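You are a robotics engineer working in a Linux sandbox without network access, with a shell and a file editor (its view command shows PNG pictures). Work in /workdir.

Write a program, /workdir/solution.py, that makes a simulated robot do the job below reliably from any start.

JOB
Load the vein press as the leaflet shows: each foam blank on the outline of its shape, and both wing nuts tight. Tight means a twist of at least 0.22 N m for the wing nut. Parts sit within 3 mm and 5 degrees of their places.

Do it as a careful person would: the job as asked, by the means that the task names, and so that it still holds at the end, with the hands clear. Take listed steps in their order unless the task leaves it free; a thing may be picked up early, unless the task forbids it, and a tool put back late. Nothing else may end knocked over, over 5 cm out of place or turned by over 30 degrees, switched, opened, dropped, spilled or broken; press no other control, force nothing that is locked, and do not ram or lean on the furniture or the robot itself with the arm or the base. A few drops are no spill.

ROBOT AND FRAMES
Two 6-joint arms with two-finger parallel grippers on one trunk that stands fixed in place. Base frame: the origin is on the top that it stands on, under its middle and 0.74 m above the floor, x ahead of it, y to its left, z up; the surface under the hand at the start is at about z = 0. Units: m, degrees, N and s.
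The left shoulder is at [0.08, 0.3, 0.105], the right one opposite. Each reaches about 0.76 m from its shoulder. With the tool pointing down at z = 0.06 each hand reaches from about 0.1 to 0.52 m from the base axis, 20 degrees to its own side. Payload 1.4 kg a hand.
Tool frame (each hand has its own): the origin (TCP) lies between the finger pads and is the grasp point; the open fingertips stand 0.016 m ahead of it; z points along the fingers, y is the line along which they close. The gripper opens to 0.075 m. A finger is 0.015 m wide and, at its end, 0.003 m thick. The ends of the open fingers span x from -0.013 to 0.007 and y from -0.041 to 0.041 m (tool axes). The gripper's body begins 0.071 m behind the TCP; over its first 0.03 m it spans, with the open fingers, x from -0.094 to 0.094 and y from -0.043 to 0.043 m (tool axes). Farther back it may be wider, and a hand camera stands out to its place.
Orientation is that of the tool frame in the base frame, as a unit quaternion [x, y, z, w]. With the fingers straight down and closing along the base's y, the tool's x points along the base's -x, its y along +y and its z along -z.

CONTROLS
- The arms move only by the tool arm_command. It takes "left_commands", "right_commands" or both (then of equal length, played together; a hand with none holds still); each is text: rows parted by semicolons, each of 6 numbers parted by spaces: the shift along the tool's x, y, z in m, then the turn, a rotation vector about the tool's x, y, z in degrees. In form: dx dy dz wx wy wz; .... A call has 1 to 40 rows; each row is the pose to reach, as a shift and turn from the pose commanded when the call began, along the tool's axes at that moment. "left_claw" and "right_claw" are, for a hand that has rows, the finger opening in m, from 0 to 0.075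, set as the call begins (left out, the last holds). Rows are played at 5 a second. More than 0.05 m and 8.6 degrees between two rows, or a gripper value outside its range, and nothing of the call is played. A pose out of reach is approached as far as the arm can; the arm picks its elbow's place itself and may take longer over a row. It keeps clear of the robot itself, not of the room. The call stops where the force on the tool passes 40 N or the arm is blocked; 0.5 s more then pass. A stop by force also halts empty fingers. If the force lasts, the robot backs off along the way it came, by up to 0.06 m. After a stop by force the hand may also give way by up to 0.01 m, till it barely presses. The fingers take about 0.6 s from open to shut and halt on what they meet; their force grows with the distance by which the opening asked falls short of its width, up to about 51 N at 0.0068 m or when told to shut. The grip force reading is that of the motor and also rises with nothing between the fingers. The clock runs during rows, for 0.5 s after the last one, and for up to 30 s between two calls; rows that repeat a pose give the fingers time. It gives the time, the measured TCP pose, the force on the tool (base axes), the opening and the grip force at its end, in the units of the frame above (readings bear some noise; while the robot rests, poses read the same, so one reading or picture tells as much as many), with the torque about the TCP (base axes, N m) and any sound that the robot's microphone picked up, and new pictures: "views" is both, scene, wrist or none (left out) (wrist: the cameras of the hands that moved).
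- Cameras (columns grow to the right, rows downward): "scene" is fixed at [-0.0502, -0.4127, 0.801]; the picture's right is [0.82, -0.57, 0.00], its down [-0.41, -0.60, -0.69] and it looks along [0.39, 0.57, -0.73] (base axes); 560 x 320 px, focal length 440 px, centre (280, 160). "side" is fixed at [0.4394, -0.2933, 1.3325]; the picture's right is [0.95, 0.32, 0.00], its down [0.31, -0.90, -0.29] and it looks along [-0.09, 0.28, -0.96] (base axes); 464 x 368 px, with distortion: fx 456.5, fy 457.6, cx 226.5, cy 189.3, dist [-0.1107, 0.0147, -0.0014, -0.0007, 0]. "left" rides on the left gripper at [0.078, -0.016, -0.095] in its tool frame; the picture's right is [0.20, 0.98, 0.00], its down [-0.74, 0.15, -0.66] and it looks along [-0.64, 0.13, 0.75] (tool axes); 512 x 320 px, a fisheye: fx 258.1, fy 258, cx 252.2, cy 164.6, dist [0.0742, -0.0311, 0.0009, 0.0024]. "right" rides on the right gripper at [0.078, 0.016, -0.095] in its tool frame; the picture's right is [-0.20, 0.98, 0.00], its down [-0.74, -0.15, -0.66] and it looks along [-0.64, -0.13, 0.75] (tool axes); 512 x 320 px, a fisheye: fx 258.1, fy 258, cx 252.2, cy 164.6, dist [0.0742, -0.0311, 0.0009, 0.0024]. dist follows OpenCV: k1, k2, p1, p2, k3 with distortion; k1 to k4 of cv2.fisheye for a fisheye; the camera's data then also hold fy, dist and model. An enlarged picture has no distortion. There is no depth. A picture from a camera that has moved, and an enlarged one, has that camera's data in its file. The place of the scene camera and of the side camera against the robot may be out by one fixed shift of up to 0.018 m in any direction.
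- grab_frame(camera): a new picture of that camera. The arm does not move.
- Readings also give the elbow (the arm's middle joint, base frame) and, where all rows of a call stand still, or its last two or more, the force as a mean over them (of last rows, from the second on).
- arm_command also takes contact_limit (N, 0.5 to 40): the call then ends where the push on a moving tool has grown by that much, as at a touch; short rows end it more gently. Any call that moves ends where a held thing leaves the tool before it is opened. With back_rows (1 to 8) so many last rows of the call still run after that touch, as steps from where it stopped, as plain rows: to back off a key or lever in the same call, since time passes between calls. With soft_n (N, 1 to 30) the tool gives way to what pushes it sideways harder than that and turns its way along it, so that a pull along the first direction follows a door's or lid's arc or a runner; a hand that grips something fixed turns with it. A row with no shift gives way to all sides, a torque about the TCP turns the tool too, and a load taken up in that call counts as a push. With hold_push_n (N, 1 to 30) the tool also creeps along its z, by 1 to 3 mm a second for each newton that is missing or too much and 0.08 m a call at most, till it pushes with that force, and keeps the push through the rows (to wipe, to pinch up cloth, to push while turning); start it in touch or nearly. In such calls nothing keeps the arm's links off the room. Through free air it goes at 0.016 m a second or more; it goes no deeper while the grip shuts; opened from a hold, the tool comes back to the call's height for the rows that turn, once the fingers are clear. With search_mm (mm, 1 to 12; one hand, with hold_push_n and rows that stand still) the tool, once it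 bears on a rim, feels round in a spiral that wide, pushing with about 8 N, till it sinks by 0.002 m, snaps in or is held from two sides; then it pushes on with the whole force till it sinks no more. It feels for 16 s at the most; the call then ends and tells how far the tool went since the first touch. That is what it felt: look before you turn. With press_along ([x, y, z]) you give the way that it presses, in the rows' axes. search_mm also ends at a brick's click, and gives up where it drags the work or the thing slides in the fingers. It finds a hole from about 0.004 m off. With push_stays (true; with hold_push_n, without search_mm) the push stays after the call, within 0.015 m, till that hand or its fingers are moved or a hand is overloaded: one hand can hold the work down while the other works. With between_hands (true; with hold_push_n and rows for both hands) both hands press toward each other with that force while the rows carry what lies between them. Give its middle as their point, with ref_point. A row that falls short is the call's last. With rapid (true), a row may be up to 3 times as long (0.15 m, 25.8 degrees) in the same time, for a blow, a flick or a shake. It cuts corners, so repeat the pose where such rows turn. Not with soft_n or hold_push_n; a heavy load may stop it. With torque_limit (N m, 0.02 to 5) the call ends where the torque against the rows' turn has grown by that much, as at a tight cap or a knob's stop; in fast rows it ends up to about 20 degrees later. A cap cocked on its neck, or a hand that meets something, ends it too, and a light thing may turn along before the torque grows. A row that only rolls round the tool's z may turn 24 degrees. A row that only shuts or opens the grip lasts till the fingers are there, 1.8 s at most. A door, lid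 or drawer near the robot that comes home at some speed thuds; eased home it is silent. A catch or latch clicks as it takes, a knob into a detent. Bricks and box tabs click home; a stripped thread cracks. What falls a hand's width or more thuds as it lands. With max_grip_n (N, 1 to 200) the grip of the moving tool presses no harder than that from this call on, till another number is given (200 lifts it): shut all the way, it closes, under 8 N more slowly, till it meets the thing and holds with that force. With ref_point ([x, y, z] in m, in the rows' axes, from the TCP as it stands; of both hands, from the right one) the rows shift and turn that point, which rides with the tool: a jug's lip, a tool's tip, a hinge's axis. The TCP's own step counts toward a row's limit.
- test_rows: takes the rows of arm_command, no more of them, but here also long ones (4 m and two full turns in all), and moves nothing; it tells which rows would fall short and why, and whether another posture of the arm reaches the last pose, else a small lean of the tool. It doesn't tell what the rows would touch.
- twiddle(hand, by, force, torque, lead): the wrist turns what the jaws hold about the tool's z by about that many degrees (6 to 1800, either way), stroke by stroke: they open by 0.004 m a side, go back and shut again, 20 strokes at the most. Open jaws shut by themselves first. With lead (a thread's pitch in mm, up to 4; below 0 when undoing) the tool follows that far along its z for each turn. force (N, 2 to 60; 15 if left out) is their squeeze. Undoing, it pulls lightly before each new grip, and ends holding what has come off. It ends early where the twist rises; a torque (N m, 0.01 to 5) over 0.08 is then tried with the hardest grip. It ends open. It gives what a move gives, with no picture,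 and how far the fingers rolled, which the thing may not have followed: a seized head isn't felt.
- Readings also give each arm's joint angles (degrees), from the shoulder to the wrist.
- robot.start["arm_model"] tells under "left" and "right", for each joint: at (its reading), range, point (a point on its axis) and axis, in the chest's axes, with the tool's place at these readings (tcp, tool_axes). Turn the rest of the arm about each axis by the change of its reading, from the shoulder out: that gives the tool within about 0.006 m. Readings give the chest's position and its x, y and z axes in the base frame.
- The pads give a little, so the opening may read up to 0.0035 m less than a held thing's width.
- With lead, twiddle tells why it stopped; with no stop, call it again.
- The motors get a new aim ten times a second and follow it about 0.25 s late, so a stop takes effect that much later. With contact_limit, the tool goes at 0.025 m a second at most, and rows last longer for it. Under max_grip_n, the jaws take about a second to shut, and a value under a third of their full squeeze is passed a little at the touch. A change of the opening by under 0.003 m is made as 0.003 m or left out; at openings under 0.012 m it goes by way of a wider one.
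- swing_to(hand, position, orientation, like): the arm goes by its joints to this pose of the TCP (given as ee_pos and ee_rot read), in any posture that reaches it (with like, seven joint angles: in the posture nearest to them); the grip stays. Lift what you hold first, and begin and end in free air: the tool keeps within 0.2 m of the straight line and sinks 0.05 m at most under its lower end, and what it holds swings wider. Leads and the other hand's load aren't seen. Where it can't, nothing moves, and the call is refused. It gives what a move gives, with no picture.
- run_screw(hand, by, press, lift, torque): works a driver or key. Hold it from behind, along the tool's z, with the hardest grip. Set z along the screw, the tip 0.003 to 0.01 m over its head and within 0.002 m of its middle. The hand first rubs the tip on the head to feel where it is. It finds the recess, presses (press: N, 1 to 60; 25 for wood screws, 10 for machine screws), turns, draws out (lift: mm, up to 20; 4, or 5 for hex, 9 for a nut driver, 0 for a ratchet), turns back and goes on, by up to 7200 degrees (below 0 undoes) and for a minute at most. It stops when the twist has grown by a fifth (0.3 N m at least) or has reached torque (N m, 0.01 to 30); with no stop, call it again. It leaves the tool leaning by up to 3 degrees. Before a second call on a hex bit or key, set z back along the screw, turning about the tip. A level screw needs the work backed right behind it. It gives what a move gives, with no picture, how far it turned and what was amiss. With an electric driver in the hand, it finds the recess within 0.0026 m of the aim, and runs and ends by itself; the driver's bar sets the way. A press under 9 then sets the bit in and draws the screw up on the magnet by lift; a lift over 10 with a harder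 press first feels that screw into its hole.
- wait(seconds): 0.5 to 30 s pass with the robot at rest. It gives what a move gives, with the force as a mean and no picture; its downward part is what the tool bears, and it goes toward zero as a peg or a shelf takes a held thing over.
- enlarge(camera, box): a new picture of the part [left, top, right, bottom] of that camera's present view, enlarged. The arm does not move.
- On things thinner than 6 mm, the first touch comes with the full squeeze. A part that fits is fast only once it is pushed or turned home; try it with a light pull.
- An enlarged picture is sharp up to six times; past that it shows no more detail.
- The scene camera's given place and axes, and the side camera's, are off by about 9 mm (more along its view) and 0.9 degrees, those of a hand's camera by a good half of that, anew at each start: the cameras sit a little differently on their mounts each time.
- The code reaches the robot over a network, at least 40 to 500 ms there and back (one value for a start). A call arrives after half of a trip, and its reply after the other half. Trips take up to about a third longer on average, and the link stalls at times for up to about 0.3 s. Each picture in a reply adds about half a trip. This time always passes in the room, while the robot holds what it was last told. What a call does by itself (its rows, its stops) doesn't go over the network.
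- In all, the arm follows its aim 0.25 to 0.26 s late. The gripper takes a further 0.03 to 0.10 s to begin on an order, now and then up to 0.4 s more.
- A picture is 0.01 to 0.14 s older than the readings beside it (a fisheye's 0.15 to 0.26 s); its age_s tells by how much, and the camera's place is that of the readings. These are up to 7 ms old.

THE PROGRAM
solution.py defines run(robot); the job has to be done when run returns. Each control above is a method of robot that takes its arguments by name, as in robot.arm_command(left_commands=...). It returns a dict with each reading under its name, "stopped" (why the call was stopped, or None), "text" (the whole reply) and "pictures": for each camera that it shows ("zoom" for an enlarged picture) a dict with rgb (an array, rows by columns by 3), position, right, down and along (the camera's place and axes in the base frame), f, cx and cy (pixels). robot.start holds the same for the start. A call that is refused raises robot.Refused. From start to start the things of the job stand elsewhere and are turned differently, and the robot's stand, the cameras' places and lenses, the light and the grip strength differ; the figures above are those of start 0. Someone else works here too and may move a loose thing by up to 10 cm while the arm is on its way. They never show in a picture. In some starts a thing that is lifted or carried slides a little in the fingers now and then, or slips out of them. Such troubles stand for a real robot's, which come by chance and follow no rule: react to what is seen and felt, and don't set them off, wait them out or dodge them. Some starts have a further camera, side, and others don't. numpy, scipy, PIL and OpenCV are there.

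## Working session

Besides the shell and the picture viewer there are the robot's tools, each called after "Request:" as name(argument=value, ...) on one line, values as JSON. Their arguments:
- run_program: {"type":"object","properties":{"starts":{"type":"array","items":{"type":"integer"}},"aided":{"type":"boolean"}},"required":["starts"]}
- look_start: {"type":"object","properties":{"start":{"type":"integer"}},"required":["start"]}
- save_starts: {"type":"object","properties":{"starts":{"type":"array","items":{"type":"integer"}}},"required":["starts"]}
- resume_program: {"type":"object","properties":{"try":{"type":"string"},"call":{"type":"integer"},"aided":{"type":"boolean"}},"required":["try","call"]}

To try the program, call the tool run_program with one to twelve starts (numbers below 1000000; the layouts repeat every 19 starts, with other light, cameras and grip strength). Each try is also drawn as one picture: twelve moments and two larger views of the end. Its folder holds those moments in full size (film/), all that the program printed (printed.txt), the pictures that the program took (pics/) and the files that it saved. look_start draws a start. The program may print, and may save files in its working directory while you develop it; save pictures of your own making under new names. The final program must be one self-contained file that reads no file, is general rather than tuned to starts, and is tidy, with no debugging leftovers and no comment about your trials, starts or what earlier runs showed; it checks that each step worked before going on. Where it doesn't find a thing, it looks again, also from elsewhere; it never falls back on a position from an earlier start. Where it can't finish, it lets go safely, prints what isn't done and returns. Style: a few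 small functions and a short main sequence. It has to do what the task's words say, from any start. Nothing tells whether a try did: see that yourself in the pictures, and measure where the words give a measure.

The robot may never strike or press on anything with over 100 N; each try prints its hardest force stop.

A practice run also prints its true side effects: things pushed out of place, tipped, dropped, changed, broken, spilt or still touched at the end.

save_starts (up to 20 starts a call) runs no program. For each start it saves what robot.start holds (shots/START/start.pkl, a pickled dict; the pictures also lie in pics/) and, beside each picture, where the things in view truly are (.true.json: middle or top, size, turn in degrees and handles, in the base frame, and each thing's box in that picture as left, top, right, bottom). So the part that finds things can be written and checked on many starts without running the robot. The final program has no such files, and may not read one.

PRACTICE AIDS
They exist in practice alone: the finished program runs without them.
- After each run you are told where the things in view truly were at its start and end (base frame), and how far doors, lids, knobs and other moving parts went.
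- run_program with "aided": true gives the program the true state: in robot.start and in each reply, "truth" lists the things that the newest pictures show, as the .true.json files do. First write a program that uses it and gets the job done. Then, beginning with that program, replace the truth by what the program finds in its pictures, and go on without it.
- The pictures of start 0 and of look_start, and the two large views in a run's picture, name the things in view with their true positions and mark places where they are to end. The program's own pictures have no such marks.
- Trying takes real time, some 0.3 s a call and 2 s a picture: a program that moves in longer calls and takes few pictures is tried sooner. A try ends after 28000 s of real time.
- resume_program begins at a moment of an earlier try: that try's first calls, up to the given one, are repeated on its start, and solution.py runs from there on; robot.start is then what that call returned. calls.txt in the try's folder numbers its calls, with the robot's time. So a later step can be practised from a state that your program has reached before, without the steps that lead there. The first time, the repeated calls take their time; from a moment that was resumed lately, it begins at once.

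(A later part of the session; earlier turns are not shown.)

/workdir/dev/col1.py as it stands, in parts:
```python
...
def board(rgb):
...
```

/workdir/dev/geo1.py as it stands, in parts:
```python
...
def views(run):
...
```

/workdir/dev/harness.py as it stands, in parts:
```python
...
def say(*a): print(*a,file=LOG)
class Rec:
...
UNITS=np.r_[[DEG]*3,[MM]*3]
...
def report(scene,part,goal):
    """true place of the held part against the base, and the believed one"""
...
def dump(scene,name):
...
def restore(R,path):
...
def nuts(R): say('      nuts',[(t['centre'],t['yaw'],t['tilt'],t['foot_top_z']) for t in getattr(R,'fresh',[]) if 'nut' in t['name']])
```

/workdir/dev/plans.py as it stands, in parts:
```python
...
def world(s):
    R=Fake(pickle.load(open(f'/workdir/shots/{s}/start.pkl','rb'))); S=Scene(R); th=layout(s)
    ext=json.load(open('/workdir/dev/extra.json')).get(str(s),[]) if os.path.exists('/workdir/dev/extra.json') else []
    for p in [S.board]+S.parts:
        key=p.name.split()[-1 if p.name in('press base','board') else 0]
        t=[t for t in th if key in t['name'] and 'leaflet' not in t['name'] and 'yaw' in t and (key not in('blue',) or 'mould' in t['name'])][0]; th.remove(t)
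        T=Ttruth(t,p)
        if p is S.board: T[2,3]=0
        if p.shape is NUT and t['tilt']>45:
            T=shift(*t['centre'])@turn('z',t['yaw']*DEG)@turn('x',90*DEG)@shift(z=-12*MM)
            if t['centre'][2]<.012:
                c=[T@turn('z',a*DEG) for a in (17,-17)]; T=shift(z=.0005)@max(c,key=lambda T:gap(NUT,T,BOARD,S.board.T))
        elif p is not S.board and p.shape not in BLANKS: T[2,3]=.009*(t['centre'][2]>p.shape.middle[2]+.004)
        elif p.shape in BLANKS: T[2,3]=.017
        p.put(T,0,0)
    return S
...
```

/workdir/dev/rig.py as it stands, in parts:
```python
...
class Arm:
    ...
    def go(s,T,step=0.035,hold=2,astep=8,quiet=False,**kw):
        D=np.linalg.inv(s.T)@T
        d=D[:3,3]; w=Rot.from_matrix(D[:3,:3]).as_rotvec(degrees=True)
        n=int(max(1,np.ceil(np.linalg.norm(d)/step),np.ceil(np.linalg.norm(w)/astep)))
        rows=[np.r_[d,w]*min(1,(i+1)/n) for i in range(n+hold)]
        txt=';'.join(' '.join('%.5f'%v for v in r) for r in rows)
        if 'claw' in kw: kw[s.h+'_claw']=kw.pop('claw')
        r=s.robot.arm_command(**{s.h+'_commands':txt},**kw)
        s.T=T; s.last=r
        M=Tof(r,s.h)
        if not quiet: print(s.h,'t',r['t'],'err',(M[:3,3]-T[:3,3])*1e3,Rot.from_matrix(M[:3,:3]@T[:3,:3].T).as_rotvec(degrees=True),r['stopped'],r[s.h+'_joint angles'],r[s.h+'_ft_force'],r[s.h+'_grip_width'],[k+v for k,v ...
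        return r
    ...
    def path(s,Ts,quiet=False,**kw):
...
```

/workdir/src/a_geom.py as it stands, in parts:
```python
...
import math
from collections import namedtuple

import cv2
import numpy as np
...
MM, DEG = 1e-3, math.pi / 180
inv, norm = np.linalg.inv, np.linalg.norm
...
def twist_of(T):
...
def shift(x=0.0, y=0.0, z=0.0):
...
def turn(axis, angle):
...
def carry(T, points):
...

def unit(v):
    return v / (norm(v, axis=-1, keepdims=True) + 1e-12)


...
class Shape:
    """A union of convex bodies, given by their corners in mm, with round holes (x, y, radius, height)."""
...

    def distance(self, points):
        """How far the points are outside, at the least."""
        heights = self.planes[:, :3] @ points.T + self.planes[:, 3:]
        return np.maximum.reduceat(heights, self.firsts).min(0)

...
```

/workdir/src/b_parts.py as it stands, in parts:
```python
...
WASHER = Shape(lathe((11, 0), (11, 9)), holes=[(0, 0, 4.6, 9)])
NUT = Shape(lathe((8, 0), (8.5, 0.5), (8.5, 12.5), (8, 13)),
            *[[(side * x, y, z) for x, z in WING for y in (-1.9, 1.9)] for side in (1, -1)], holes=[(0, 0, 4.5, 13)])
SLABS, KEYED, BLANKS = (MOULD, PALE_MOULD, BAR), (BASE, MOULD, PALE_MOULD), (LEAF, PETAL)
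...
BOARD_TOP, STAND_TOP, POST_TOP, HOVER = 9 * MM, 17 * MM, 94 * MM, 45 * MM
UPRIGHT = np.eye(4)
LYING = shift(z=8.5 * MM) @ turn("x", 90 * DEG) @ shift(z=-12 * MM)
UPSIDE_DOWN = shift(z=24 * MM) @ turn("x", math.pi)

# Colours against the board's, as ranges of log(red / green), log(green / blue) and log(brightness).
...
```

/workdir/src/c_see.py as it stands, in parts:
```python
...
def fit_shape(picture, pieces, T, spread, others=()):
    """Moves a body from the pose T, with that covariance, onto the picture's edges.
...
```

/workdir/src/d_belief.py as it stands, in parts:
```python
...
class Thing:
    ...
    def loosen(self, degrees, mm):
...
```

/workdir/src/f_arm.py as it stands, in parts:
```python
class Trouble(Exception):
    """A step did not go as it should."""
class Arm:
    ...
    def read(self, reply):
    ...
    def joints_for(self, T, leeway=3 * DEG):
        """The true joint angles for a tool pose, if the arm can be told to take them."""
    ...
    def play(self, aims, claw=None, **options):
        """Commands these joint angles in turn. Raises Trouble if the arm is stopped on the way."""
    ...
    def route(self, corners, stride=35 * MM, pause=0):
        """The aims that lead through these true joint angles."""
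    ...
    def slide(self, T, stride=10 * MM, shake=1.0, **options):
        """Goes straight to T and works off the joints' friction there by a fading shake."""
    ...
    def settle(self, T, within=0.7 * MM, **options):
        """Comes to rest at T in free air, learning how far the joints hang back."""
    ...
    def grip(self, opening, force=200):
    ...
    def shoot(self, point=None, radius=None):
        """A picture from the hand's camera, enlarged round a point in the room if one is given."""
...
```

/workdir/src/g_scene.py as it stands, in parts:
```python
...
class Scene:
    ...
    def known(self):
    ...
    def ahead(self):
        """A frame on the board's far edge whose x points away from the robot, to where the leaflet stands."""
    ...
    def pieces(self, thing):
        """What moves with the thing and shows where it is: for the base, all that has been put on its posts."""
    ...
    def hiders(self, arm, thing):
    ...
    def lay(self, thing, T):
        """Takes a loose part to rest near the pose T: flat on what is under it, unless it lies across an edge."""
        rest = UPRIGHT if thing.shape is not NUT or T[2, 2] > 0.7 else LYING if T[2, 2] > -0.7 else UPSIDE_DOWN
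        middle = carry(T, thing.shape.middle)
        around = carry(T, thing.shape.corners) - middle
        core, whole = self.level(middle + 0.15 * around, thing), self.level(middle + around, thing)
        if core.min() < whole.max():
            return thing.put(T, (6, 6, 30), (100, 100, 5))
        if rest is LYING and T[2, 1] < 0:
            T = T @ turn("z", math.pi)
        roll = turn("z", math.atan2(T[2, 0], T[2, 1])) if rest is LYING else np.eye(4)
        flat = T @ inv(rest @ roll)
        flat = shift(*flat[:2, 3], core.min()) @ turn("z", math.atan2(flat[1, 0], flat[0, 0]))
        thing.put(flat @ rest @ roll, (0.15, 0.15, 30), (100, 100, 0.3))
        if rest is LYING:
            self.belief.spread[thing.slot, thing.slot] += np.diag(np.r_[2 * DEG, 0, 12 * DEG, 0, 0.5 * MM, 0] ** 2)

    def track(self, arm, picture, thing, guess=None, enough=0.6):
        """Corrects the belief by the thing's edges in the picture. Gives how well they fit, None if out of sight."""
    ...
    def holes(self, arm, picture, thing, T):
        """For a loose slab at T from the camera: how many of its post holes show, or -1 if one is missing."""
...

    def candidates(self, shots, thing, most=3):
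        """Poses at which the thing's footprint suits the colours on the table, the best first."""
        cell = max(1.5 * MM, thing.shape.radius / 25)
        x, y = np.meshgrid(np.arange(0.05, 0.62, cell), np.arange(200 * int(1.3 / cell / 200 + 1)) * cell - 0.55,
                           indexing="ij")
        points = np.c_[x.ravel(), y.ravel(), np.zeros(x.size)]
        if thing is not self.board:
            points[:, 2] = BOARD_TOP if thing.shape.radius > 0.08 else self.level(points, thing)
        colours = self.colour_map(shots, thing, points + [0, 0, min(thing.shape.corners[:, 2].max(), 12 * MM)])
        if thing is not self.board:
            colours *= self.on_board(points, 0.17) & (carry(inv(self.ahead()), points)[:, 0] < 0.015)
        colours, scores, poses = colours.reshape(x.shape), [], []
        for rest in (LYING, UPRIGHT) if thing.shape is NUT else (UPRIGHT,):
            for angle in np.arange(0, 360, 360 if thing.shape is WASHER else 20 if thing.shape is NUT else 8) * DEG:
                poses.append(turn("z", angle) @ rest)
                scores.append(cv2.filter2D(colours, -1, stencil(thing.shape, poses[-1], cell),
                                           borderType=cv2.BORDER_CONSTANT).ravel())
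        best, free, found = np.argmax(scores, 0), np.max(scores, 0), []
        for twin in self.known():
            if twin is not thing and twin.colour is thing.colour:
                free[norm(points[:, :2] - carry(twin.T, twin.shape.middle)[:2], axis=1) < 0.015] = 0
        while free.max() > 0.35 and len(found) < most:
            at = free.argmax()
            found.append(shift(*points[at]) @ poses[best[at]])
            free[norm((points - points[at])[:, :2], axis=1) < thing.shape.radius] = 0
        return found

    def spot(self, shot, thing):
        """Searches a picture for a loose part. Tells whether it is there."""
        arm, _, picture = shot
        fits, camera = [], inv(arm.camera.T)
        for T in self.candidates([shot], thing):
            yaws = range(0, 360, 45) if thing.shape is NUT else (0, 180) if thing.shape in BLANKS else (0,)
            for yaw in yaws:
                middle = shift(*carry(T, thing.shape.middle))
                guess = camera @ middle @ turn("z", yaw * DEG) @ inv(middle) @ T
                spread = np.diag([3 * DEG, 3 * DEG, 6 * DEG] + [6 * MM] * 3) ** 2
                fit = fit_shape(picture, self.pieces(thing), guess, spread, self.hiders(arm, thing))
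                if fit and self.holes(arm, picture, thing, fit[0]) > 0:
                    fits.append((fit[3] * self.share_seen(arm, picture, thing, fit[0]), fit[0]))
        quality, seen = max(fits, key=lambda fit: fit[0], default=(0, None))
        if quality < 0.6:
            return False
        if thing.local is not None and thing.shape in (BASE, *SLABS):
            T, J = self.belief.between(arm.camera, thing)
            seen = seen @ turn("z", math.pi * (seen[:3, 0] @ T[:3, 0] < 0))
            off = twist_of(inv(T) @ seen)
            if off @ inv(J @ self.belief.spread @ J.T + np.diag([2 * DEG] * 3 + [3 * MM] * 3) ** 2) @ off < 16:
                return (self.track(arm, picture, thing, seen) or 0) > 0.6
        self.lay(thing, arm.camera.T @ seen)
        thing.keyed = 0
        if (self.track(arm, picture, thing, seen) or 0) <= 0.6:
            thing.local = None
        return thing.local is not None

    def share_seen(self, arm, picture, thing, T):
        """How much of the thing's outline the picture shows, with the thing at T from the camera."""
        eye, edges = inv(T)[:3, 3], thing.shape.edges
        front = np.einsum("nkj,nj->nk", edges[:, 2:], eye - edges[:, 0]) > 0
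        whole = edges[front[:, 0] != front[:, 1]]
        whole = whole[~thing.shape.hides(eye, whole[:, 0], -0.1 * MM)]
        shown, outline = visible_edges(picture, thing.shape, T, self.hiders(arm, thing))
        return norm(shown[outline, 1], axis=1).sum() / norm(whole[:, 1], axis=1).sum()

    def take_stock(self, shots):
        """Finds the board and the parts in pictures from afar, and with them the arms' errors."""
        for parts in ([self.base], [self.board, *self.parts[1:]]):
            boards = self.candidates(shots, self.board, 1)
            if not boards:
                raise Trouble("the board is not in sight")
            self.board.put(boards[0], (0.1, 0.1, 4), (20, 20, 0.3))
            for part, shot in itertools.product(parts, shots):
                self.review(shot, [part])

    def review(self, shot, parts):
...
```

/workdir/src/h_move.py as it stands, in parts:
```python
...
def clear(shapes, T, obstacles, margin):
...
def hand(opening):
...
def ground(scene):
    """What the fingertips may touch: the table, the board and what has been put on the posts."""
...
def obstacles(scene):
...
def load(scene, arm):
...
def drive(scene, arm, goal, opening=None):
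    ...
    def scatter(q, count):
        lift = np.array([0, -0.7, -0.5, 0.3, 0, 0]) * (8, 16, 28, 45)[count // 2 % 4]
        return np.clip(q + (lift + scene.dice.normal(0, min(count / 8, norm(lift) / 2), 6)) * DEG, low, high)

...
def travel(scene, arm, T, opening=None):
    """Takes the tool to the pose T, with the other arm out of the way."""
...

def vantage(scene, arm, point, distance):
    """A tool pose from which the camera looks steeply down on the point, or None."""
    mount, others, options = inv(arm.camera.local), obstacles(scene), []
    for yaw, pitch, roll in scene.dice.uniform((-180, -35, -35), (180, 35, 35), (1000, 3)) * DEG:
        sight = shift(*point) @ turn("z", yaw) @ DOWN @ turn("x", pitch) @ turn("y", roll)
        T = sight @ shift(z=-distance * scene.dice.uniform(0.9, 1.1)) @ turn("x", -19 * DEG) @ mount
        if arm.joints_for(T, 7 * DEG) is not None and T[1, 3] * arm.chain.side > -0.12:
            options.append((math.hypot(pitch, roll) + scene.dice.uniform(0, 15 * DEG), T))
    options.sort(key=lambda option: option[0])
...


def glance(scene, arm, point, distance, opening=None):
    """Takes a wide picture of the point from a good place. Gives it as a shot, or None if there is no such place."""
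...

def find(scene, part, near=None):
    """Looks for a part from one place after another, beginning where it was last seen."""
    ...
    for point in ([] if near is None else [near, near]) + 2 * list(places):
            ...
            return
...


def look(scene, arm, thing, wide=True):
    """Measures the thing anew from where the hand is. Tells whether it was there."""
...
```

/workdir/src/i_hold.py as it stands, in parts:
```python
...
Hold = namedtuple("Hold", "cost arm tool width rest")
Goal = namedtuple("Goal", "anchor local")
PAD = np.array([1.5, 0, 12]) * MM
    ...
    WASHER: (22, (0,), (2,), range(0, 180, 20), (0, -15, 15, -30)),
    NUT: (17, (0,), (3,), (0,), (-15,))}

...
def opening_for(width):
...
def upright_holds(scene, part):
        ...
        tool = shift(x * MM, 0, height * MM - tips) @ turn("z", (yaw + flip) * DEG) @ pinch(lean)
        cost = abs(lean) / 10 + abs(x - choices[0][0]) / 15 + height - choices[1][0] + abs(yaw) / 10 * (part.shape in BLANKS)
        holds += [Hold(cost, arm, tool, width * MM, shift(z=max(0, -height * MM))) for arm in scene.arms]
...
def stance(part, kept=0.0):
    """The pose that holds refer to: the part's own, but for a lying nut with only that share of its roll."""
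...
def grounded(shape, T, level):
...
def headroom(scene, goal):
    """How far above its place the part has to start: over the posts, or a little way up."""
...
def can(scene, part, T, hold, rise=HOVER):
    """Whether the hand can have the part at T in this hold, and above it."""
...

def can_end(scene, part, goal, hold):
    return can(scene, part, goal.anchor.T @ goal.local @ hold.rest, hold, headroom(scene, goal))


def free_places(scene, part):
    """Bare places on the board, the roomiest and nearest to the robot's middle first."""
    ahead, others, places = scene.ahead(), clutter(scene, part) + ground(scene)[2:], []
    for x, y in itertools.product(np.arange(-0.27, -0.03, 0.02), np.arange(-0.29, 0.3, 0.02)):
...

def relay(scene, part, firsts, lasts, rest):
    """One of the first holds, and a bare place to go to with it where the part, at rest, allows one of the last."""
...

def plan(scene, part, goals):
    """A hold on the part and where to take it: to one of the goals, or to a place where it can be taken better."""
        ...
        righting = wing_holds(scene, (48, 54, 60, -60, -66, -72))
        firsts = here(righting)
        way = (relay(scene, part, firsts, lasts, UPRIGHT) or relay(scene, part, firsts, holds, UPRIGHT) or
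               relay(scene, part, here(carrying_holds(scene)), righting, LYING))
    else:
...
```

```bash
cd /workdir
cat > src/j_job.py <<'EOF'


# ---------------------------------------------------------------- taking and placing

def lose(part, why):
    if part.local is not None:
        part.last, part.local, part.parent, part.outline = carry(part.T, part.shape.middle), None, None, None
    raise Trouble("the %s %s" % (part.name, why))


def confirm(scene, arm, part, wide=True):
    """Measures a part that the hand has come to; searches the picture for it if it has been moved."""
    if not look(scene, arm, part, wide):
        if part is scene.base:
            find_press(scene, arm)
            raise Trouble("the press has been moved")
        lose(part, "is not where it was")


def check_held(scene, part, wide=True):
    """Measures how the part sits in the fingers, where it may have slid or swung."""
    arm = part.parent
    if arm.opening < 8 * MM:
        lose(part, "is not in the hand")
    if part.shape in BLANKS:
        part.outline = part.shape.squashed(part.local[1, :3], arm.opening)
    part.loosen(1.5, 1.5)
    if look(scene, arm, part, wide):
        return
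    shot, held, fits = arm.shoot(), part.local, []
    for swing, x, z in itertools.product((0, 12, -12, 25, -25), (0, 7, -7), (0, 7)):
        guess = inv(arm.camera.local) @ shift(*PAD + [x * MM, 0, z * MM]) @ turn("y", swing * DEG) @ shift(*-PAD) @ held
        fits.append(scene.fit(arm, shot, part, guess, 4, 3))
    quality, seen = max(fits, key=lambda fit: fit[0])
    part.put(arm.camera.T @ seen, 4, 3, arm)
    if quality < 0.5 or not look(scene, arm, part):
        part.put(arm.T @ held, 4, 3, arm)
        raise Trouble("the %s does not show in the fingers" % part.name)


def pick(scene, part, hold):
    arm, expected = hold.arm, stance(part)
    above = lambda rise: shift(z=rise) @ stance(part, 0.3) @ hold.tool
    travel(scene, arm, above(HOVER), opening_for(hold.width))
    scene.lay(part, part.T)
    confirm(scene, arm, part)
    if part.shape is WASHER:
        part.local = part.local @ turn("z", heading(expected) - heading(part.T))
    off = twist_of(inv(expected) @ stance(part))
    if norm(off[:3]) > 8 * DEG or norm(off[3:]) > 8 * MM:
        raise Trouble("the %s needs another hold" % part.name)
    arm.settle(above(20 * MM), 3 * MM)
    confirm(scene, arm, part, False)
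    arm.settle(above(4 * MM), 1 * MM, shake=0.8)
    arm.slide(above(0), shake=0.7)
    lifted = above(HOVER)
    if part.shape in BLANKS:
        arm.grip(np.ptp(carry(inv(hold.tool), part.shape.corners)[:, 1]) - 4 * MM)
    else:
        arm.grip(0.0, 200 if part.T[2, 2] > 0.7 else 18)
    say("gripped", arm.opening, arm.reply[arm.hand + "_grasp_force"], twist_of(inv(above(0)) @ arm.T) / UNITS)
    part.put(part.T, 2, 2, arm)
    arm.slide(lifted, shake=0)
    check_held(scene, part)


def let_go(scene, part, goal, rise):
    arm = part.parent
    arm.grip(opening_for(arm.opening))
    part.outline = None
    if goal.anchor is scene.board:
        part.put(settled(part.T), (1, 1, 5), (4, 4, 1))
    elif part.shape in BLANKS:
        part.put(goal.anchor.T @ goal.local, (0.3, 0.3, 4), (3, 3, 0.3), scene.base)
    else:
        part.put(goal.anchor.T @ goal.local, (0.1, 0.1, 0.3), (0.4, 0.4, 0.1), scene.base)
    arm.slide(shift(z=rise) @ arm.T, 15 * MM, shake=0)


def sight(scene, part, goal, wide=True):
    """Measures the held part and the press that it is to go on, from one place."""
    if goal.anchor is not scene.board:
        scene.base.loosen((0, 0, 0.2), (0.3, 0.3, 0))
        confirm(scene, part.parent, scene.base, wide)
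        if goal.anchor is not scene.base:
            look(scene, part.parent, goal.anchor, False)
    check_held(scene, part, False)


def target(part, goal, rise=0.0):
    """The tool's pose that holds the part so far above its goal, or the fingertips if they reach lower."""
    place = goal.anchor.T @ goal.local
    tool = place @ inv(part.local)
    tips = min(carry(tool @ at, shape.corners)[:, 2].min() for shape, at in hand(part.parent.opening)[:2])
    return shift(z=rise + max(0, carry(place, part.shape.corners)[:, 2].min() - tips)) @ tool


def approach(scene, part, goal, rise):
    """Brings the part over its goal; a slab goes to one side, where it leaves the posts in view."""
    arm, over = part.parent, target(part, goal, rise)
    asides = (0.05, -0.08) if goal.anchor is scene.base and part.shape in SLABS else ()
    start = next((T for T in (over @ shift(y=y * arm.chain.side) for y in asides) if arm.joints_for(T) is not None
                  and clear(hand(arm.opening) + load(scene, arm), T, obstacles(scene), 8 * MM)), over)
    travel(scene, arm, start)
    arm.settle(start, 3 * MM)
    sight(scene, part, goal)


def set_down(scene, part, goal):
    arm, rise = part.parent, headroom(scene, goal)
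    approach(scene, part, goal, rise)
    arm.settle(target(part, goal, 10 * MM), 1 * MM)
    sight(scene, part, goal, False)
    arm.settle(target(part, goal, 2.5 * MM), 0.7 * MM, shake=0.8)
    report(scene, part, goal)
    arm.slide(target(part, goal), shake=0.5)
    report(scene, part, goal)
    let_go(scene, part, goal, rise)


def line_up(scene, part, goal):
    """Holds the part just over the posts. Gives the height from which it came."""
    arm, rise = part.parent, headroom(scene, goal)
    approach(scene, part, goal, rise)
    arm.settle(target(part, goal, rise - 10 * MM), 1 * MM)
    if part.shape in SLABS:
        check_held(scene, part, False)
    else:
        sight(scene, part, goal, False)
    arm.settle(target(part, goal, rise - 16 * MM), 0.5 * MM)
    report(scene, part, goal)
    return rise


def thread(scene, part, goal):
    """Lowers the part over the posts, a little at a time."""
    arm, rise = part.parent, line_up(scene, part, goal)
    for height in [*np.arange(rise - 28 * MM, 4 * MM, -14 * MM), -1 * MM]:
        arm.slide(target(part, goal, height), shake=0.7)
        say("down", round(height * 1e3), twist_of(inv(target(part, goal, height)) @ arm.T) / UNITS, arm.reply[arm.hand + "_ft_force"])
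        if arm.T[2, 3] - target(part, goal, max(height, 0))[2, 3] > 4 * MM:
            raise Trouble("the %s does not go down" % part.name)
    report(scene, part, goal)
    let_go(scene, part, goal, rise)


def check_placed(scene, arm, part, goal):
    """Looks at the part that was let go, from elsewhere if need be. Tells whether it sits at its goal."""
    for retry in range(3):
        if retry:
            glance(scene, arm, part.T[:3, 3], 0.24)
        if look(scene, arm, part):
            break
    else:
        lose(part, "is not where it was put")
    if part.shape in BLANKS and goal.anchor is not scene.board:
        look(scene, arm, goal.anchor, False)
    off = twist_of(inv(goal.anchor.T @ goal.local) @ part.T)
    say("placed", off / UNITS)
    return goal.anchor is not scene.board and (
        part.shape not in BLANKS or abs(off[2]) < 2.5 * DEG and norm(off[3:5]) < 1.7 * MM)


def put(scene, part, goal):
    arm = part.parent
    (start_nut if part.shape is NUT else thread)(scene, part, goal) if goal.anchor is scene.base else set_down(scene, part, goal)
    return check_placed(scene, arm, part, goal)


def recover(scene, part, trouble):
    """Gets the hands into free air after a step that failed."""
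    say("TROUBLE", trouble)
    dump(scene, "trouble%d" % scene.arms[0].robot.n)
    with suppress(Trouble):
        if "left the tool" in str(trouble) and part.parent in scene.arms:
            lose(part, "has slipped out")
    for arm in scene.arms:
        with suppress(Trouble):
            retreat(scene, arm)


def bring(scene, part, goals):
    """Gets the part to one of the goals, taking it anew as often as that needs."""
    mishaps = 0
    for _ in range(16):
        try:
            find(scene, part)
            if part.parent not in scene.arms:
                hold, goal = plan(scene, part, goals)
                say("plan", part.name, hold.arm.hand, hold.cost, twist_of(hold.tool) / UNITS, goal.anchor.name)
                pick(scene, part, hold)
                mishaps = 0
            else:
                hold, goal = replan(scene, part, goals if mishaps < 3 else [])
            if goal.anchor is scene.board:
                goal = Goal(scene.board, grounded(part.shape, goal.local @ hold.tool @ part.local, BOARD_TOP))
            if put(scene, part, goal):
                return
        except Trouble as trouble:
            mishaps += 1
            recover(scene, part, trouble)
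    raise Trouble("the %s could not be placed" % part.name)


def on_posts(scene, height, x=0, yaws=(0,)):
    return [Goal(scene.base, shift(x * MM, 0, height * MM) @ turn("z", yaw * DEG)) for yaw in yaws]
EOF
cat > src/k_nuts.py <<'EOF'


# ---------------------------------------------------------------- the wing nuts

def go_round(arm, centre, tool, first, last, step=7, **options):
    """Takes the tool round the upright through the centre, from one angle to another."""
    angles = np.linspace(first, last, int(abs(last - first) / (step * DEG)) + 2)[1:]
    corners = [arm.joints_for(centre @ turn("z", angle) @ tool, 0) for angle in angles]
    if any(q is None for q in corners):
        raise Trouble("out of reach")
    aims = arm.route(corners)
    arm.play(aims + aims[-1:], **options)


def start_nut(scene, nut, goal):
    """Presses the nut lightly on its post and turns it, till a light pull shows that the thread has caught."""
    arm = nut.parent
    line_up(scene, nut, goal)
    arm.slide(target(nut, goal, -4 * MM), shake=0.7)
    report(scene, nut, goal)
    centre, tool = scene.base.T @ goal.local, inv(nut.local)
    with suppress(Trouble):
        go_round(arm, shift(z=-4 * MM) @ centre, tool, 0, -FIRST_TURN, torque_limit=TWIST)
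    pressed = arm.T
    arm.slide(shift(z=7 * MM) @ pressed, shake=0.6)
    say("pull", (arm.T[2, 3] - pressed[2, 3]) / MM, (inv(centre) @ pressed @ nut.local)[:3, 3] / MM)
    if arm.T[2, 3] - pressed[2, 3] > 3 * MM:
        raise Trouble("the wing nut has not caught")
    arm.slide(pressed, shake=0)
    turned = heading(inv(centre) @ nut.T)
    arm.grip(WINGS_CLEAR)
    nut.put(centre @ shift(z=turned / math.tau * PITCH) @ turn("z", turned), (0.3, 0.3, 5), 0.3, scene.base)


def turning_hold(scene, nut):
    """The hold in which a hand can turn the nut farthest on its post, and the angles between which it can."""
    centre, spans = scene.base.T @ shift(*nut.local[:3, 3]), []
    for hold in upright_holds(scene, nut):
        wide = hold._replace(width=43 * MM)
        free = 2 * "".join("-+"[can(scene, nut, centre @ turn("z", angle * DEG), wide, 0)] for angle in range(0, 360, 5))
        span = max(free.split("-"), key=len)
        spans.append((len(span), hold, free.index(span) * 5 * DEG))
        if len(span) > 41:
            break
    length, hold, low = max(spans, key=lambda span: span[0])
    if length < 37:
        raise Trouble("no hand can turn the wing nut")
    spare = (length - 37) * 5 * DEG
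    return hold, low + spare / 4, low + spare * 3 / 4 + math.pi


def stroke(scene, nut, hold, first, last):
    """Grips the nut's hub, turns it and lets go. Tells whether the twist stopped the hand."""
    arm, centre = hold.arm, scene.base.T @ shift(*nut.local[:3, 3])
    arm.slide(centre @ turn("z", first) @ hold.tool, shake=0.7)
    arm.grip(0.0)
    try:
        if abs(arm.opening - 16 * MM) > 3 * MM:
            raise Trouble("the fingers have missed the wing nut")
        go_round(arm, centre, hold.tool, first, last, 7 if nut.local[2, 3] > SEAT + 1.2 * MM else 3, torque_limit=TWIST)
        return False
    except Trouble as trouble:
        if "torque grew" not in str(trouble):
            raise
        return True
    finally:
        turned = (heading(inv(centre) @ arm.T @ inv(hold.tool)) - first + 1.5 * math.pi) % math.tau - 1.5 * math.pi
        say("stroke", round(turned / DEG), nut.local[2, 3] / MM, arm.reply[arm.hand + "_ft_torque"])
        nut.local = shift(*nut.local[:3, 3]) @ shift(z=turned / math.tau * PITCH) @ turn("z", first + turned)
        arm.grip(WINGS_CLEAR)


def screw(scene, nut, down_to):
    """Turns the nut down to that height by half turns. Tells whether the twist stopped it first."""
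    hold, low, high = turning_hold(scene, nut)
    arm, angle = hold.arm, None
    for count in range(24):
        left = (nut.local[2, 3] - down_to) / PITCH * math.tau
        if left < 20 * DEG:
            return False
        if angle is None:
            angle = high - (high - heading(nut.local)) % math.pi
            tool = scene.base.T @ shift(*nut.local[:3, 3]) @ turn("z", angle) @ hold.tool
            rise = next(z for z in (0.04, 0.03, 0.02, 0.01, 0) if z == 0 or arm.joints_for(shift(z=z) @ tool) is not None)
            travel(scene, arm, shift(z=rise) @ tool, WINGS_CLEAR)
        if count % 4 == 0:
            confirm(scene, arm, scene.base)
            nut.loosen((0, 0, 8), 0.1)
            look(scene, arm, nut, False)
        first = high - (high - heading(nut.local)) % math.pi
        go_round(arm, scene.base.T @ shift(*nut.local[:3, 3]), hold.tool, angle, first)
        angle = max(low, first - left, first - math.pi)
        if stroke(scene, nut, hold, first, angle):
            return True
    return False
EOF
python3 - <<'EOF'
p='/workdir/src/a_geom.py'; s=open(p).read()
s=s.replace("from collections import namedtuple\n","from collections import namedtuple\nfrom contextlib import suppress\n")
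s=s.replace('''def unit(v):''','''def heading(T):
    return math.atan2(T[1, 0], T[0, 0])


def unit(v):''')
s=s.replace('''    def distance(self, points):''','''    def squashed(self, along, width):
        """The same convex shape, pressed to that width along a direction."""
        share = max(0, 1 - width / np.ptp(self.corners @ along))
        return Shape((self.corners - share * np.outer((self.corners - self.middle) @ along, along)) / MM)

    def distance(self, points):''')
open(p,'w').write(s)

p='/workdir/src/b_parts.py'; s=open(p).read()
s=s.replace("UPSIDE_DOWN = shift(z=24 * MM) @ turn(\"x\", math.pi)\n","")
s=s.replace("UPRIGHT = np.eye(4)\n","""SEAT, PITCH, FIRST_TURN, WINGS_CLEAR = 85 * MM, 1.25 * MM, 140 * DEG, 59 * MM
TWIST = 0.35
UPRIGHT = np.eye(4)
""")
open(p,'w').write(s)

p='/workdir/src/g_scene.py'; s=open(p).read()
s=s.replace("else LYING if T[2, 2] > -0.7 else UPSIDE_DOWN","else LYING")
s=s.replace('turn("z", math.atan2(flat[1, 0], flat[0, 0]))','turn("z", heading(flat))')
old=s[s.index("                spread = np.diag([3 * DEG, 3 * DEG, 6 * DEG]"):s.index("        quality, seen = max(fits")]
s=s.replace(old,"                fits.append(self.fit(arm, picture, thing, guess, (3, 3, 6), 6, whole=True))\n")
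s=s.replace('''    def share_seen(''','''    def fit(self, arm, picture, thing, guess, degrees, mm, whole=False):
        """How well the thing fits the picture near a guess, and where; the belief stays as it is."""
        spread = np.diag(np.r_[np.broadcast_to(degrees, 3) * DEG, [mm * MM] * 3] ** 2)
        fit = fit_shape(picture, self.pieces(thing), guess, spread, self.hiders(arm, thing))
        if fit is None or self.holes(arm, picture, thing, fit[0]) < whole:
            return 0.0, guess
        return fit[3] * (self.share_seen(arm, picture, thing, fit[0]) if whole else 1), fit[0]

    def share_seen(''')
open(p,'w').write(s)

p='/workdir/src/h_move.py'; s=open(p).read()
s=s.replace("lift = np.array([0, -0.7, -0.5, 0.3, 0, 0]) * (8, 16, 28, 45)[count // 2 % 4]","lift = np.array([0, -0.7, -0.5, 0.3, 0, 0]) * (4, 8, 13, 18)[count // 2 % 4] * min(1 + count / 100, 3)")
s=s.replace('''def vantage(''','''def retreat(scene, arm):
    """Lifts the hand till it is clear of everything, or as far as it goes."""
    shapes, others, T = hand(arm.opening) + load(scene, arm), obstacles(scene), arm.T
    for _ in range(12):
        if clear(shapes, T, others, 12 * MM) or arm.joints_for(shift(z=10 * MM) @ T, 1.6 * DEG) is None:
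            break
        T = shift(z=10 * MM) @ T
    if T[2, 3] > arm.T[2, 3]:
        arm.slide(T, shake=0)


def vantage(''')
old=s[s.index("def find("):s.index("def look(")]
new='''def views(scene, near):
    """Shots from one place after another: first of the point, if there is one, then of the whole table."""
    places = carry(scene.ahead(), [(x, y, 0) for x in (-0.07, -0.3) for y in (0, 0.15, -0.15, 0.3, -0.3)])
    for point in ([] if near is None else 2 * [near * [1, 1, 0]]) + 2 * list(places):
        for arm in scene.arms if point[1] > -0.03 else scene.arms[::-1]:
            with suppress(Trouble):
                shot = glance(scene, arm, point, 0.32, None if load(scene, arm) else 0.0)
                if shot:
                    yield shot
                    break


def find(scene, part):
    """Looks for a part whose place is not known, beginning where it was last seen."""
    for shot in views(scene, part.last) if part.local is None else ():
        scene.review(shot, [other for other in scene.parts if other.local is None])
        if part.local is not None:
            break
    if part.local is None:
        raise Trouble("the %s is not to be found" % part.name)


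def find_press(scene, arm):
    """Looks for the press, with all that is on it, after it was not found in its place."""
    for shot in views(scene, scene.base.T[:3, 3]):
        if scene.spot_press(shot):
            return
    raise Trouble("the press is not to be found")


'''
s=s.replace(old,new); open(p,'w').write(s)

p='/workdir/src/g_scene.py'; s=open(p).read()
s=s.replace('''    def fit(self, arm,''','''    def spot_press(self, shot):
        """Searches a picture for the press by the colour of its top, taking it to have turned the shorter way."""
        arm, _, picture = shot
        top = max([self.base] + [part for part in self.known() if part.parent is self.base and part.shape in SLABS
                                 and part is not self.bar], key=lambda part: part.T[2, 3])
        guesses = [self.base.T] + [T @ turn("z", math.pi * (T[:3, 0] @ self.base.T[:3, 0] < 0))
                                   for T in self.candidates([shot], top, top.T[2, 3] - BOARD_TOP)]
        fits = [self.fit(arm, picture, self.base, inv(arm.camera.T) @ T, (1, 1, 4), 5) for T in guesses]
        quality, seen = max(fits, key=lambda fit: fit[0])
        if quality > 0.6:
            self.lay(self.base, arm.camera.T @ seen)
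        return quality > 0.6 and (self.track(arm, picture, self.base, seen) or 0) > 0.6

    def fit(self, arm,''')
s=s.replace("def candidates(self, shots, thing, most=3):","def candidates(self, shots, thing, raised=0.0, most=3):")
s=s.replace("min(thing.shape.corners[:, 2].max(), 12 * MM)])","min(thing.shape.corners[:, 2].max(), 12 * MM) + raised])")
s=s.replace("self.candidates(shots, self.board, 1)","self.candidates(shots, self.board, most=1)")
open(p,'w').write(s)

p='/workdir/src/i_hold.py'; s=open(p).read()
s=s.replace("NUT: (17, (0,), (3,), (0,), (-15,))}","NUT: (17, (0,), (3,), (0,), (-15, -25, -5))}")
s=s.replace("cost = abs(lean) / 10 +","cost = abs(lean - choices[3][0]) / 10 +")
s=s.replace('''def can_end(scene, part, goal, hold):
    return can(scene, part, goal.anchor.T @ goal.local @ hold.rest, hold, headroom(scene, goal))
''','''def can_end(scene, part, goal, hold):
    """Whether the hand can put the part at its goal in this hold, and give a nut its first turn there."""
    place = goal.anchor.T @ goal.local @ hold.rest
    turns = np.linspace(0, -FIRST_TURN, 8) if part.shape is NUT else ()
    return (all(hold.arm.joints_for(place @ turn("z", angle) @ hold.tool, 6 * DEG) is not None for angle in turns)
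            and can(scene, part, place, hold, headroom(scene, goal)))
''')
old=s[s.index("def relay("):s.index("def plan(")]
new='''def relay(scene, part, firsts, lasts):
    """One of the first holds, and a bare place to go to with it where the part then allows one of the last, if any."""
    for place in free_places(scene, part) if firsts and lasts != [] else ():
        first = next((hold for hold in firsts[:20] if can(scene, part, place @ hold.rest, hold)), None)
        if first and (lasts is None or any(can(scene, part, settled(place @ first.rest), hold) for hold in lasts[:60])):
            return first, Goal(scene.board, inv(scene.board.T) @ place @ first.rest)
    return None


def settled(T):
    """The pose in which a part comes to rest that is let go on the board at T."""
    return T if T[2, 2] < 0.7 else shift(*T[:2, 3], BOARD_TOP) @ turn("z", heading(T))


'''
s=s.replace(old,new)
s=s.replace("lasts, UPRIGHT)","lasts)").replace("holds, UPRIGHT)","holds)").replace("righting, LYING)","righting)")
s+='''

def replan(scene, part, goals):
    """Where to take a part as it now sits in the hand: to one of the goals, or else to any bare place."""
    arm, tool = part.parent, inv(part.local)
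    tips = min(carry(tool @ at, shape.corners)[:, 2].min() for shape, at in hand(arm.opening)[:2])
    hold = Hold(0, arm, tool, arm.opening, shift(z=max(0, -tips)))
    way = next(((hold, goal) for goal in goals if can_end(scene, part, goal, hold)), None)
    if way is None:
        rests = [grounded(NUT, turn("x", tilt * DEG), 0) for tilt in (0, 15, 25)] if part.shape is NUT else []
        lying = [shift(z=MM) @ LYING @ turn("z", heading(tool @ turn("y", 90 * DEG)) - 90 * DEG)] * (part.shape is NUT)
        way = relay(scene, part, [hold._replace(rest=rest) for rest in [hold.rest, *rests, *lying]], None)
    if way is None:
        raise Trouble("no place for the " + part.name)
    return way
'''
open(p,'w').write(s)
EOF
cat > solution.py <<'EOF'
import sys; sys.path.insert(0,'/workdir/dev')
from harness import *
def run(robot):
    R=Rec(robot); scene=restore(R,'/workdir/runs/029_start19/started.pkl')
    try:
        A=max(scene.nuts,key=lambda n:n.T[2,3]); arm=A.parent; B=[n for n in scene.nuts if n is not A][0]
        y=heading(inv(scene.base.T)@A.T); arm.grip(WINGS_CLEAR)
        A.put(scene.base.T@shift(.07,0,.0918)@turn('z',y),(.3,.3,5),.3,scene.base)
        say(screw(scene,A,SEAT+.3*MM)); nuts(R); dump(scene,'A')
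        bring(scene,B,on_posts(scene,92.3,-70,range(0,360,10))); dump(scene,'Bon')
        say(screw(scene,B,SEAT+.3*MM)); nuts(R); dump(scene,'B')
    except Exception: say(traceback.format_exc())
EOF
cd dev; python3 -c "import off4"
```

```text
Traceback (most recent call last):
  File "<string>", line 1, in <module>
    import off4
  File "/workdir/dev/off4.py", line 2, in <module>
    from harness import *
ModuleNotFoundError: No module named 'harness'
```

Request:
resume_program(try="029_start19", call=459, aided=true)

```text
start 19: the program ran to its end; ended at 1257 s after 73 calls; force stops 0; side effects: none; picture: runs/031_start19/film.png
truly, at the start (base frame, m): press base middle [0.33, 0.1, 0.056], turned -90.0 degrees; teal mould middle [0.355, 0.315, 0.016], turned -90.0 degrees; foam leaf blank middle [0.363, -0.071, 0.019], turned -90.0 degrees; cream mould middle [0.45, 0.315, 0.016], turned -90.0 degrees; foam petal blank middle [0.275, -0.07, 0.019], turned -90.0 degrees; blue mould middle [0.216, 0.399, 0.016], turned 117.0 degrees; clamp bar middle [0.455, 0.1, 0.016], turned -90.0 degrees; thick washer middle [0.418, -0.064, 0.014], turned -152.0 degrees; thick washer middle [0.43, -0.016, 0.014], turned -139.0 degrees; wing nut middle [0.351, -0.188, 0.018], turned 83.0 degrees; wing nut middle [0.192, 0.04, 0.008], turned 115.0 degrees; red plug middle [0.376, -0.409, 0.007], turned -90.0 degrees; red plug middle [0.376, -0.481, 0.007], turned -90.0 degrees; press work board middle [0.35, 0.1, 0.009], turned -90.0 degrees; red lead middle [0.267, -0.445, 0.003]; vein press leaflet middle [0.605, 0.137, 0.133], turned -90.0 degrees
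truly, at the end (base frame, m): press base middle [0.33, 0.1, 0.056], turned -90.0 degrees; teal mould middle [0.33, 0.1, 0.03], turned -90.0 degrees; cream mould middle [0.33, 0.101, 0.047], turned -90.0 degrees; blue mould middle [0.331, 0.1, 0.064], turned -90.0 degrees; clamp bar middle [0.33, 0.1, 0.078], turned -90.0 degrees; thick washer middle [0.331, 0.03, 0.089], turned -158.0 degrees; thick washer middle [0.331, 0.17, 0.089], turned 128.0 degrees; wing nut middle [0.33, 0.03, 0.106], turned -103.0 degrees; wing nut middle [0.192, 0.04, 0.008], turned 115.0 degrees; press work board middle [0.35, 0.1, 0.009], turned -90.0 degrees; red lead middle [0.267, -0.445, 0.003]; red plug middle [0.376, -0.409, 0.007], turned -90.0 degrees; red plug middle [0.376, -0.481, 0.007], turned -90.0 degrees; vein press leaflet middle [0.605, 0.137, 0.133], turned -90.0 degrees; white plug middle [0.376, -0.558, 0.007], turned -90.0 degrees
```

```bash
cd /workdir; cat runs/031_start19/log.txt | cut -c1-170
```

```text
stroke -27 91.9986258526824 [-0.17, -0.08, 0.03]
stroke -179 91.90367984682597 [-0.01, -0.09, 0.13]
stroke -179 91.28275367553005 [-0.21, -0.16, 0.06]
stroke -179 90.66231695228481 [-0.14, -0.13, 0.1]
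stroke -179 90.19925984842858 [0.05, -0.02, 0.07]
stroke -179 89.57693590005071 [0.03, 0.02, 0.06]
stroke -179 88.95535713958125 [0.15, 0.09, 0.08]
stroke -179 88.33342277765607 [0.09, 0.12, 0.1]
stroke -179 87.7452812581868 [-0.19, -0.37, 0.06]
stroke -179 87.12428272166348 [-0.16, -0.21, 0.03]
stroke -179 86.50290981233255 [-0.06, -0.16, 0.03]
stroke -166 85.88057059859294 [-0.05, -0.16, 0.03]
False
      nuts [([0.33, 0.03, 0.106], -103.0, 0, [0.094, 0.118]), ([0.192, 0.04, 0.008], 115.0, 90, [-0.006, 0.023])]
== checkpoint A call 531 t 1255.6
TROUBLE no way to take the wing nut
== checkpoint trouble531 call 531 t 1255.6
TROUBLE no way to take the wing nut
== checkpoint trouble532 call 532 t 1257.0
TROUBLE no way to take the wing nut
== checkpoint trouble532 call 532 t 1257.0
TROUBLE no way to take the wing nut
== checkpoint trouble532 call 532 t 1257.0
TROUBLE no way to take the wing nut
== checkpoint trouble532 call 532 t 1257.0
TROUBLE no way to take the wing nut
== checkpoint trouble532 call 532 t 1257.0
TROUBLE no way to take the wing nut
== checkpoint trouble532 call 532 t 1257.0
TROUBLE no way to take the wing nut
== checkpoint trouble532 call 532 t 1257.0
TROUBLE no way to take the wing nut
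== checkpoint trouble532 call 532 t 1257.0
TROUBLE no way to take the wing nut
== checkpoint trouble532 call 532 t 1257.0
TROUBLE no way to take the wing nut
== checkpoint trouble532 call 532 t 1257.0
TROUBLE no way to take the wing nut
== checkpoint trouble532 call 532 t 1257.0
TROUBLE no way to take the wing nut
== checkpoint trouble532 call 532 t 1257.0
TROUBLE no way to take the wing nut
== checkpoint trouble532 call 532 t 1257.0
TROUBLE no way to take the wing nut
== checkpoint trouble532 call 532 t 1257.0
TROUBLE no way to take the wing nut
== checkpoint trouble532 call 532 t 1257.0
Traceback (most recent call last):
  File "solution.py", line 10, in run
    bring(scene,B,on_posts(scene,92.3,-70,range(0,360,10))); dump(scene,'Bon')
    ~~~~~^^^^^^^^^^^^^^^^^^^^^^^^^^^^^^^^^^^^^^^^^^^^^^^^^^
  File "/workdir/src/j_job.py", line 202, in bring
    raise Trouble("the %s could not be placed" % part.name)
harness.Trouble: the wing nut could not be placed
```

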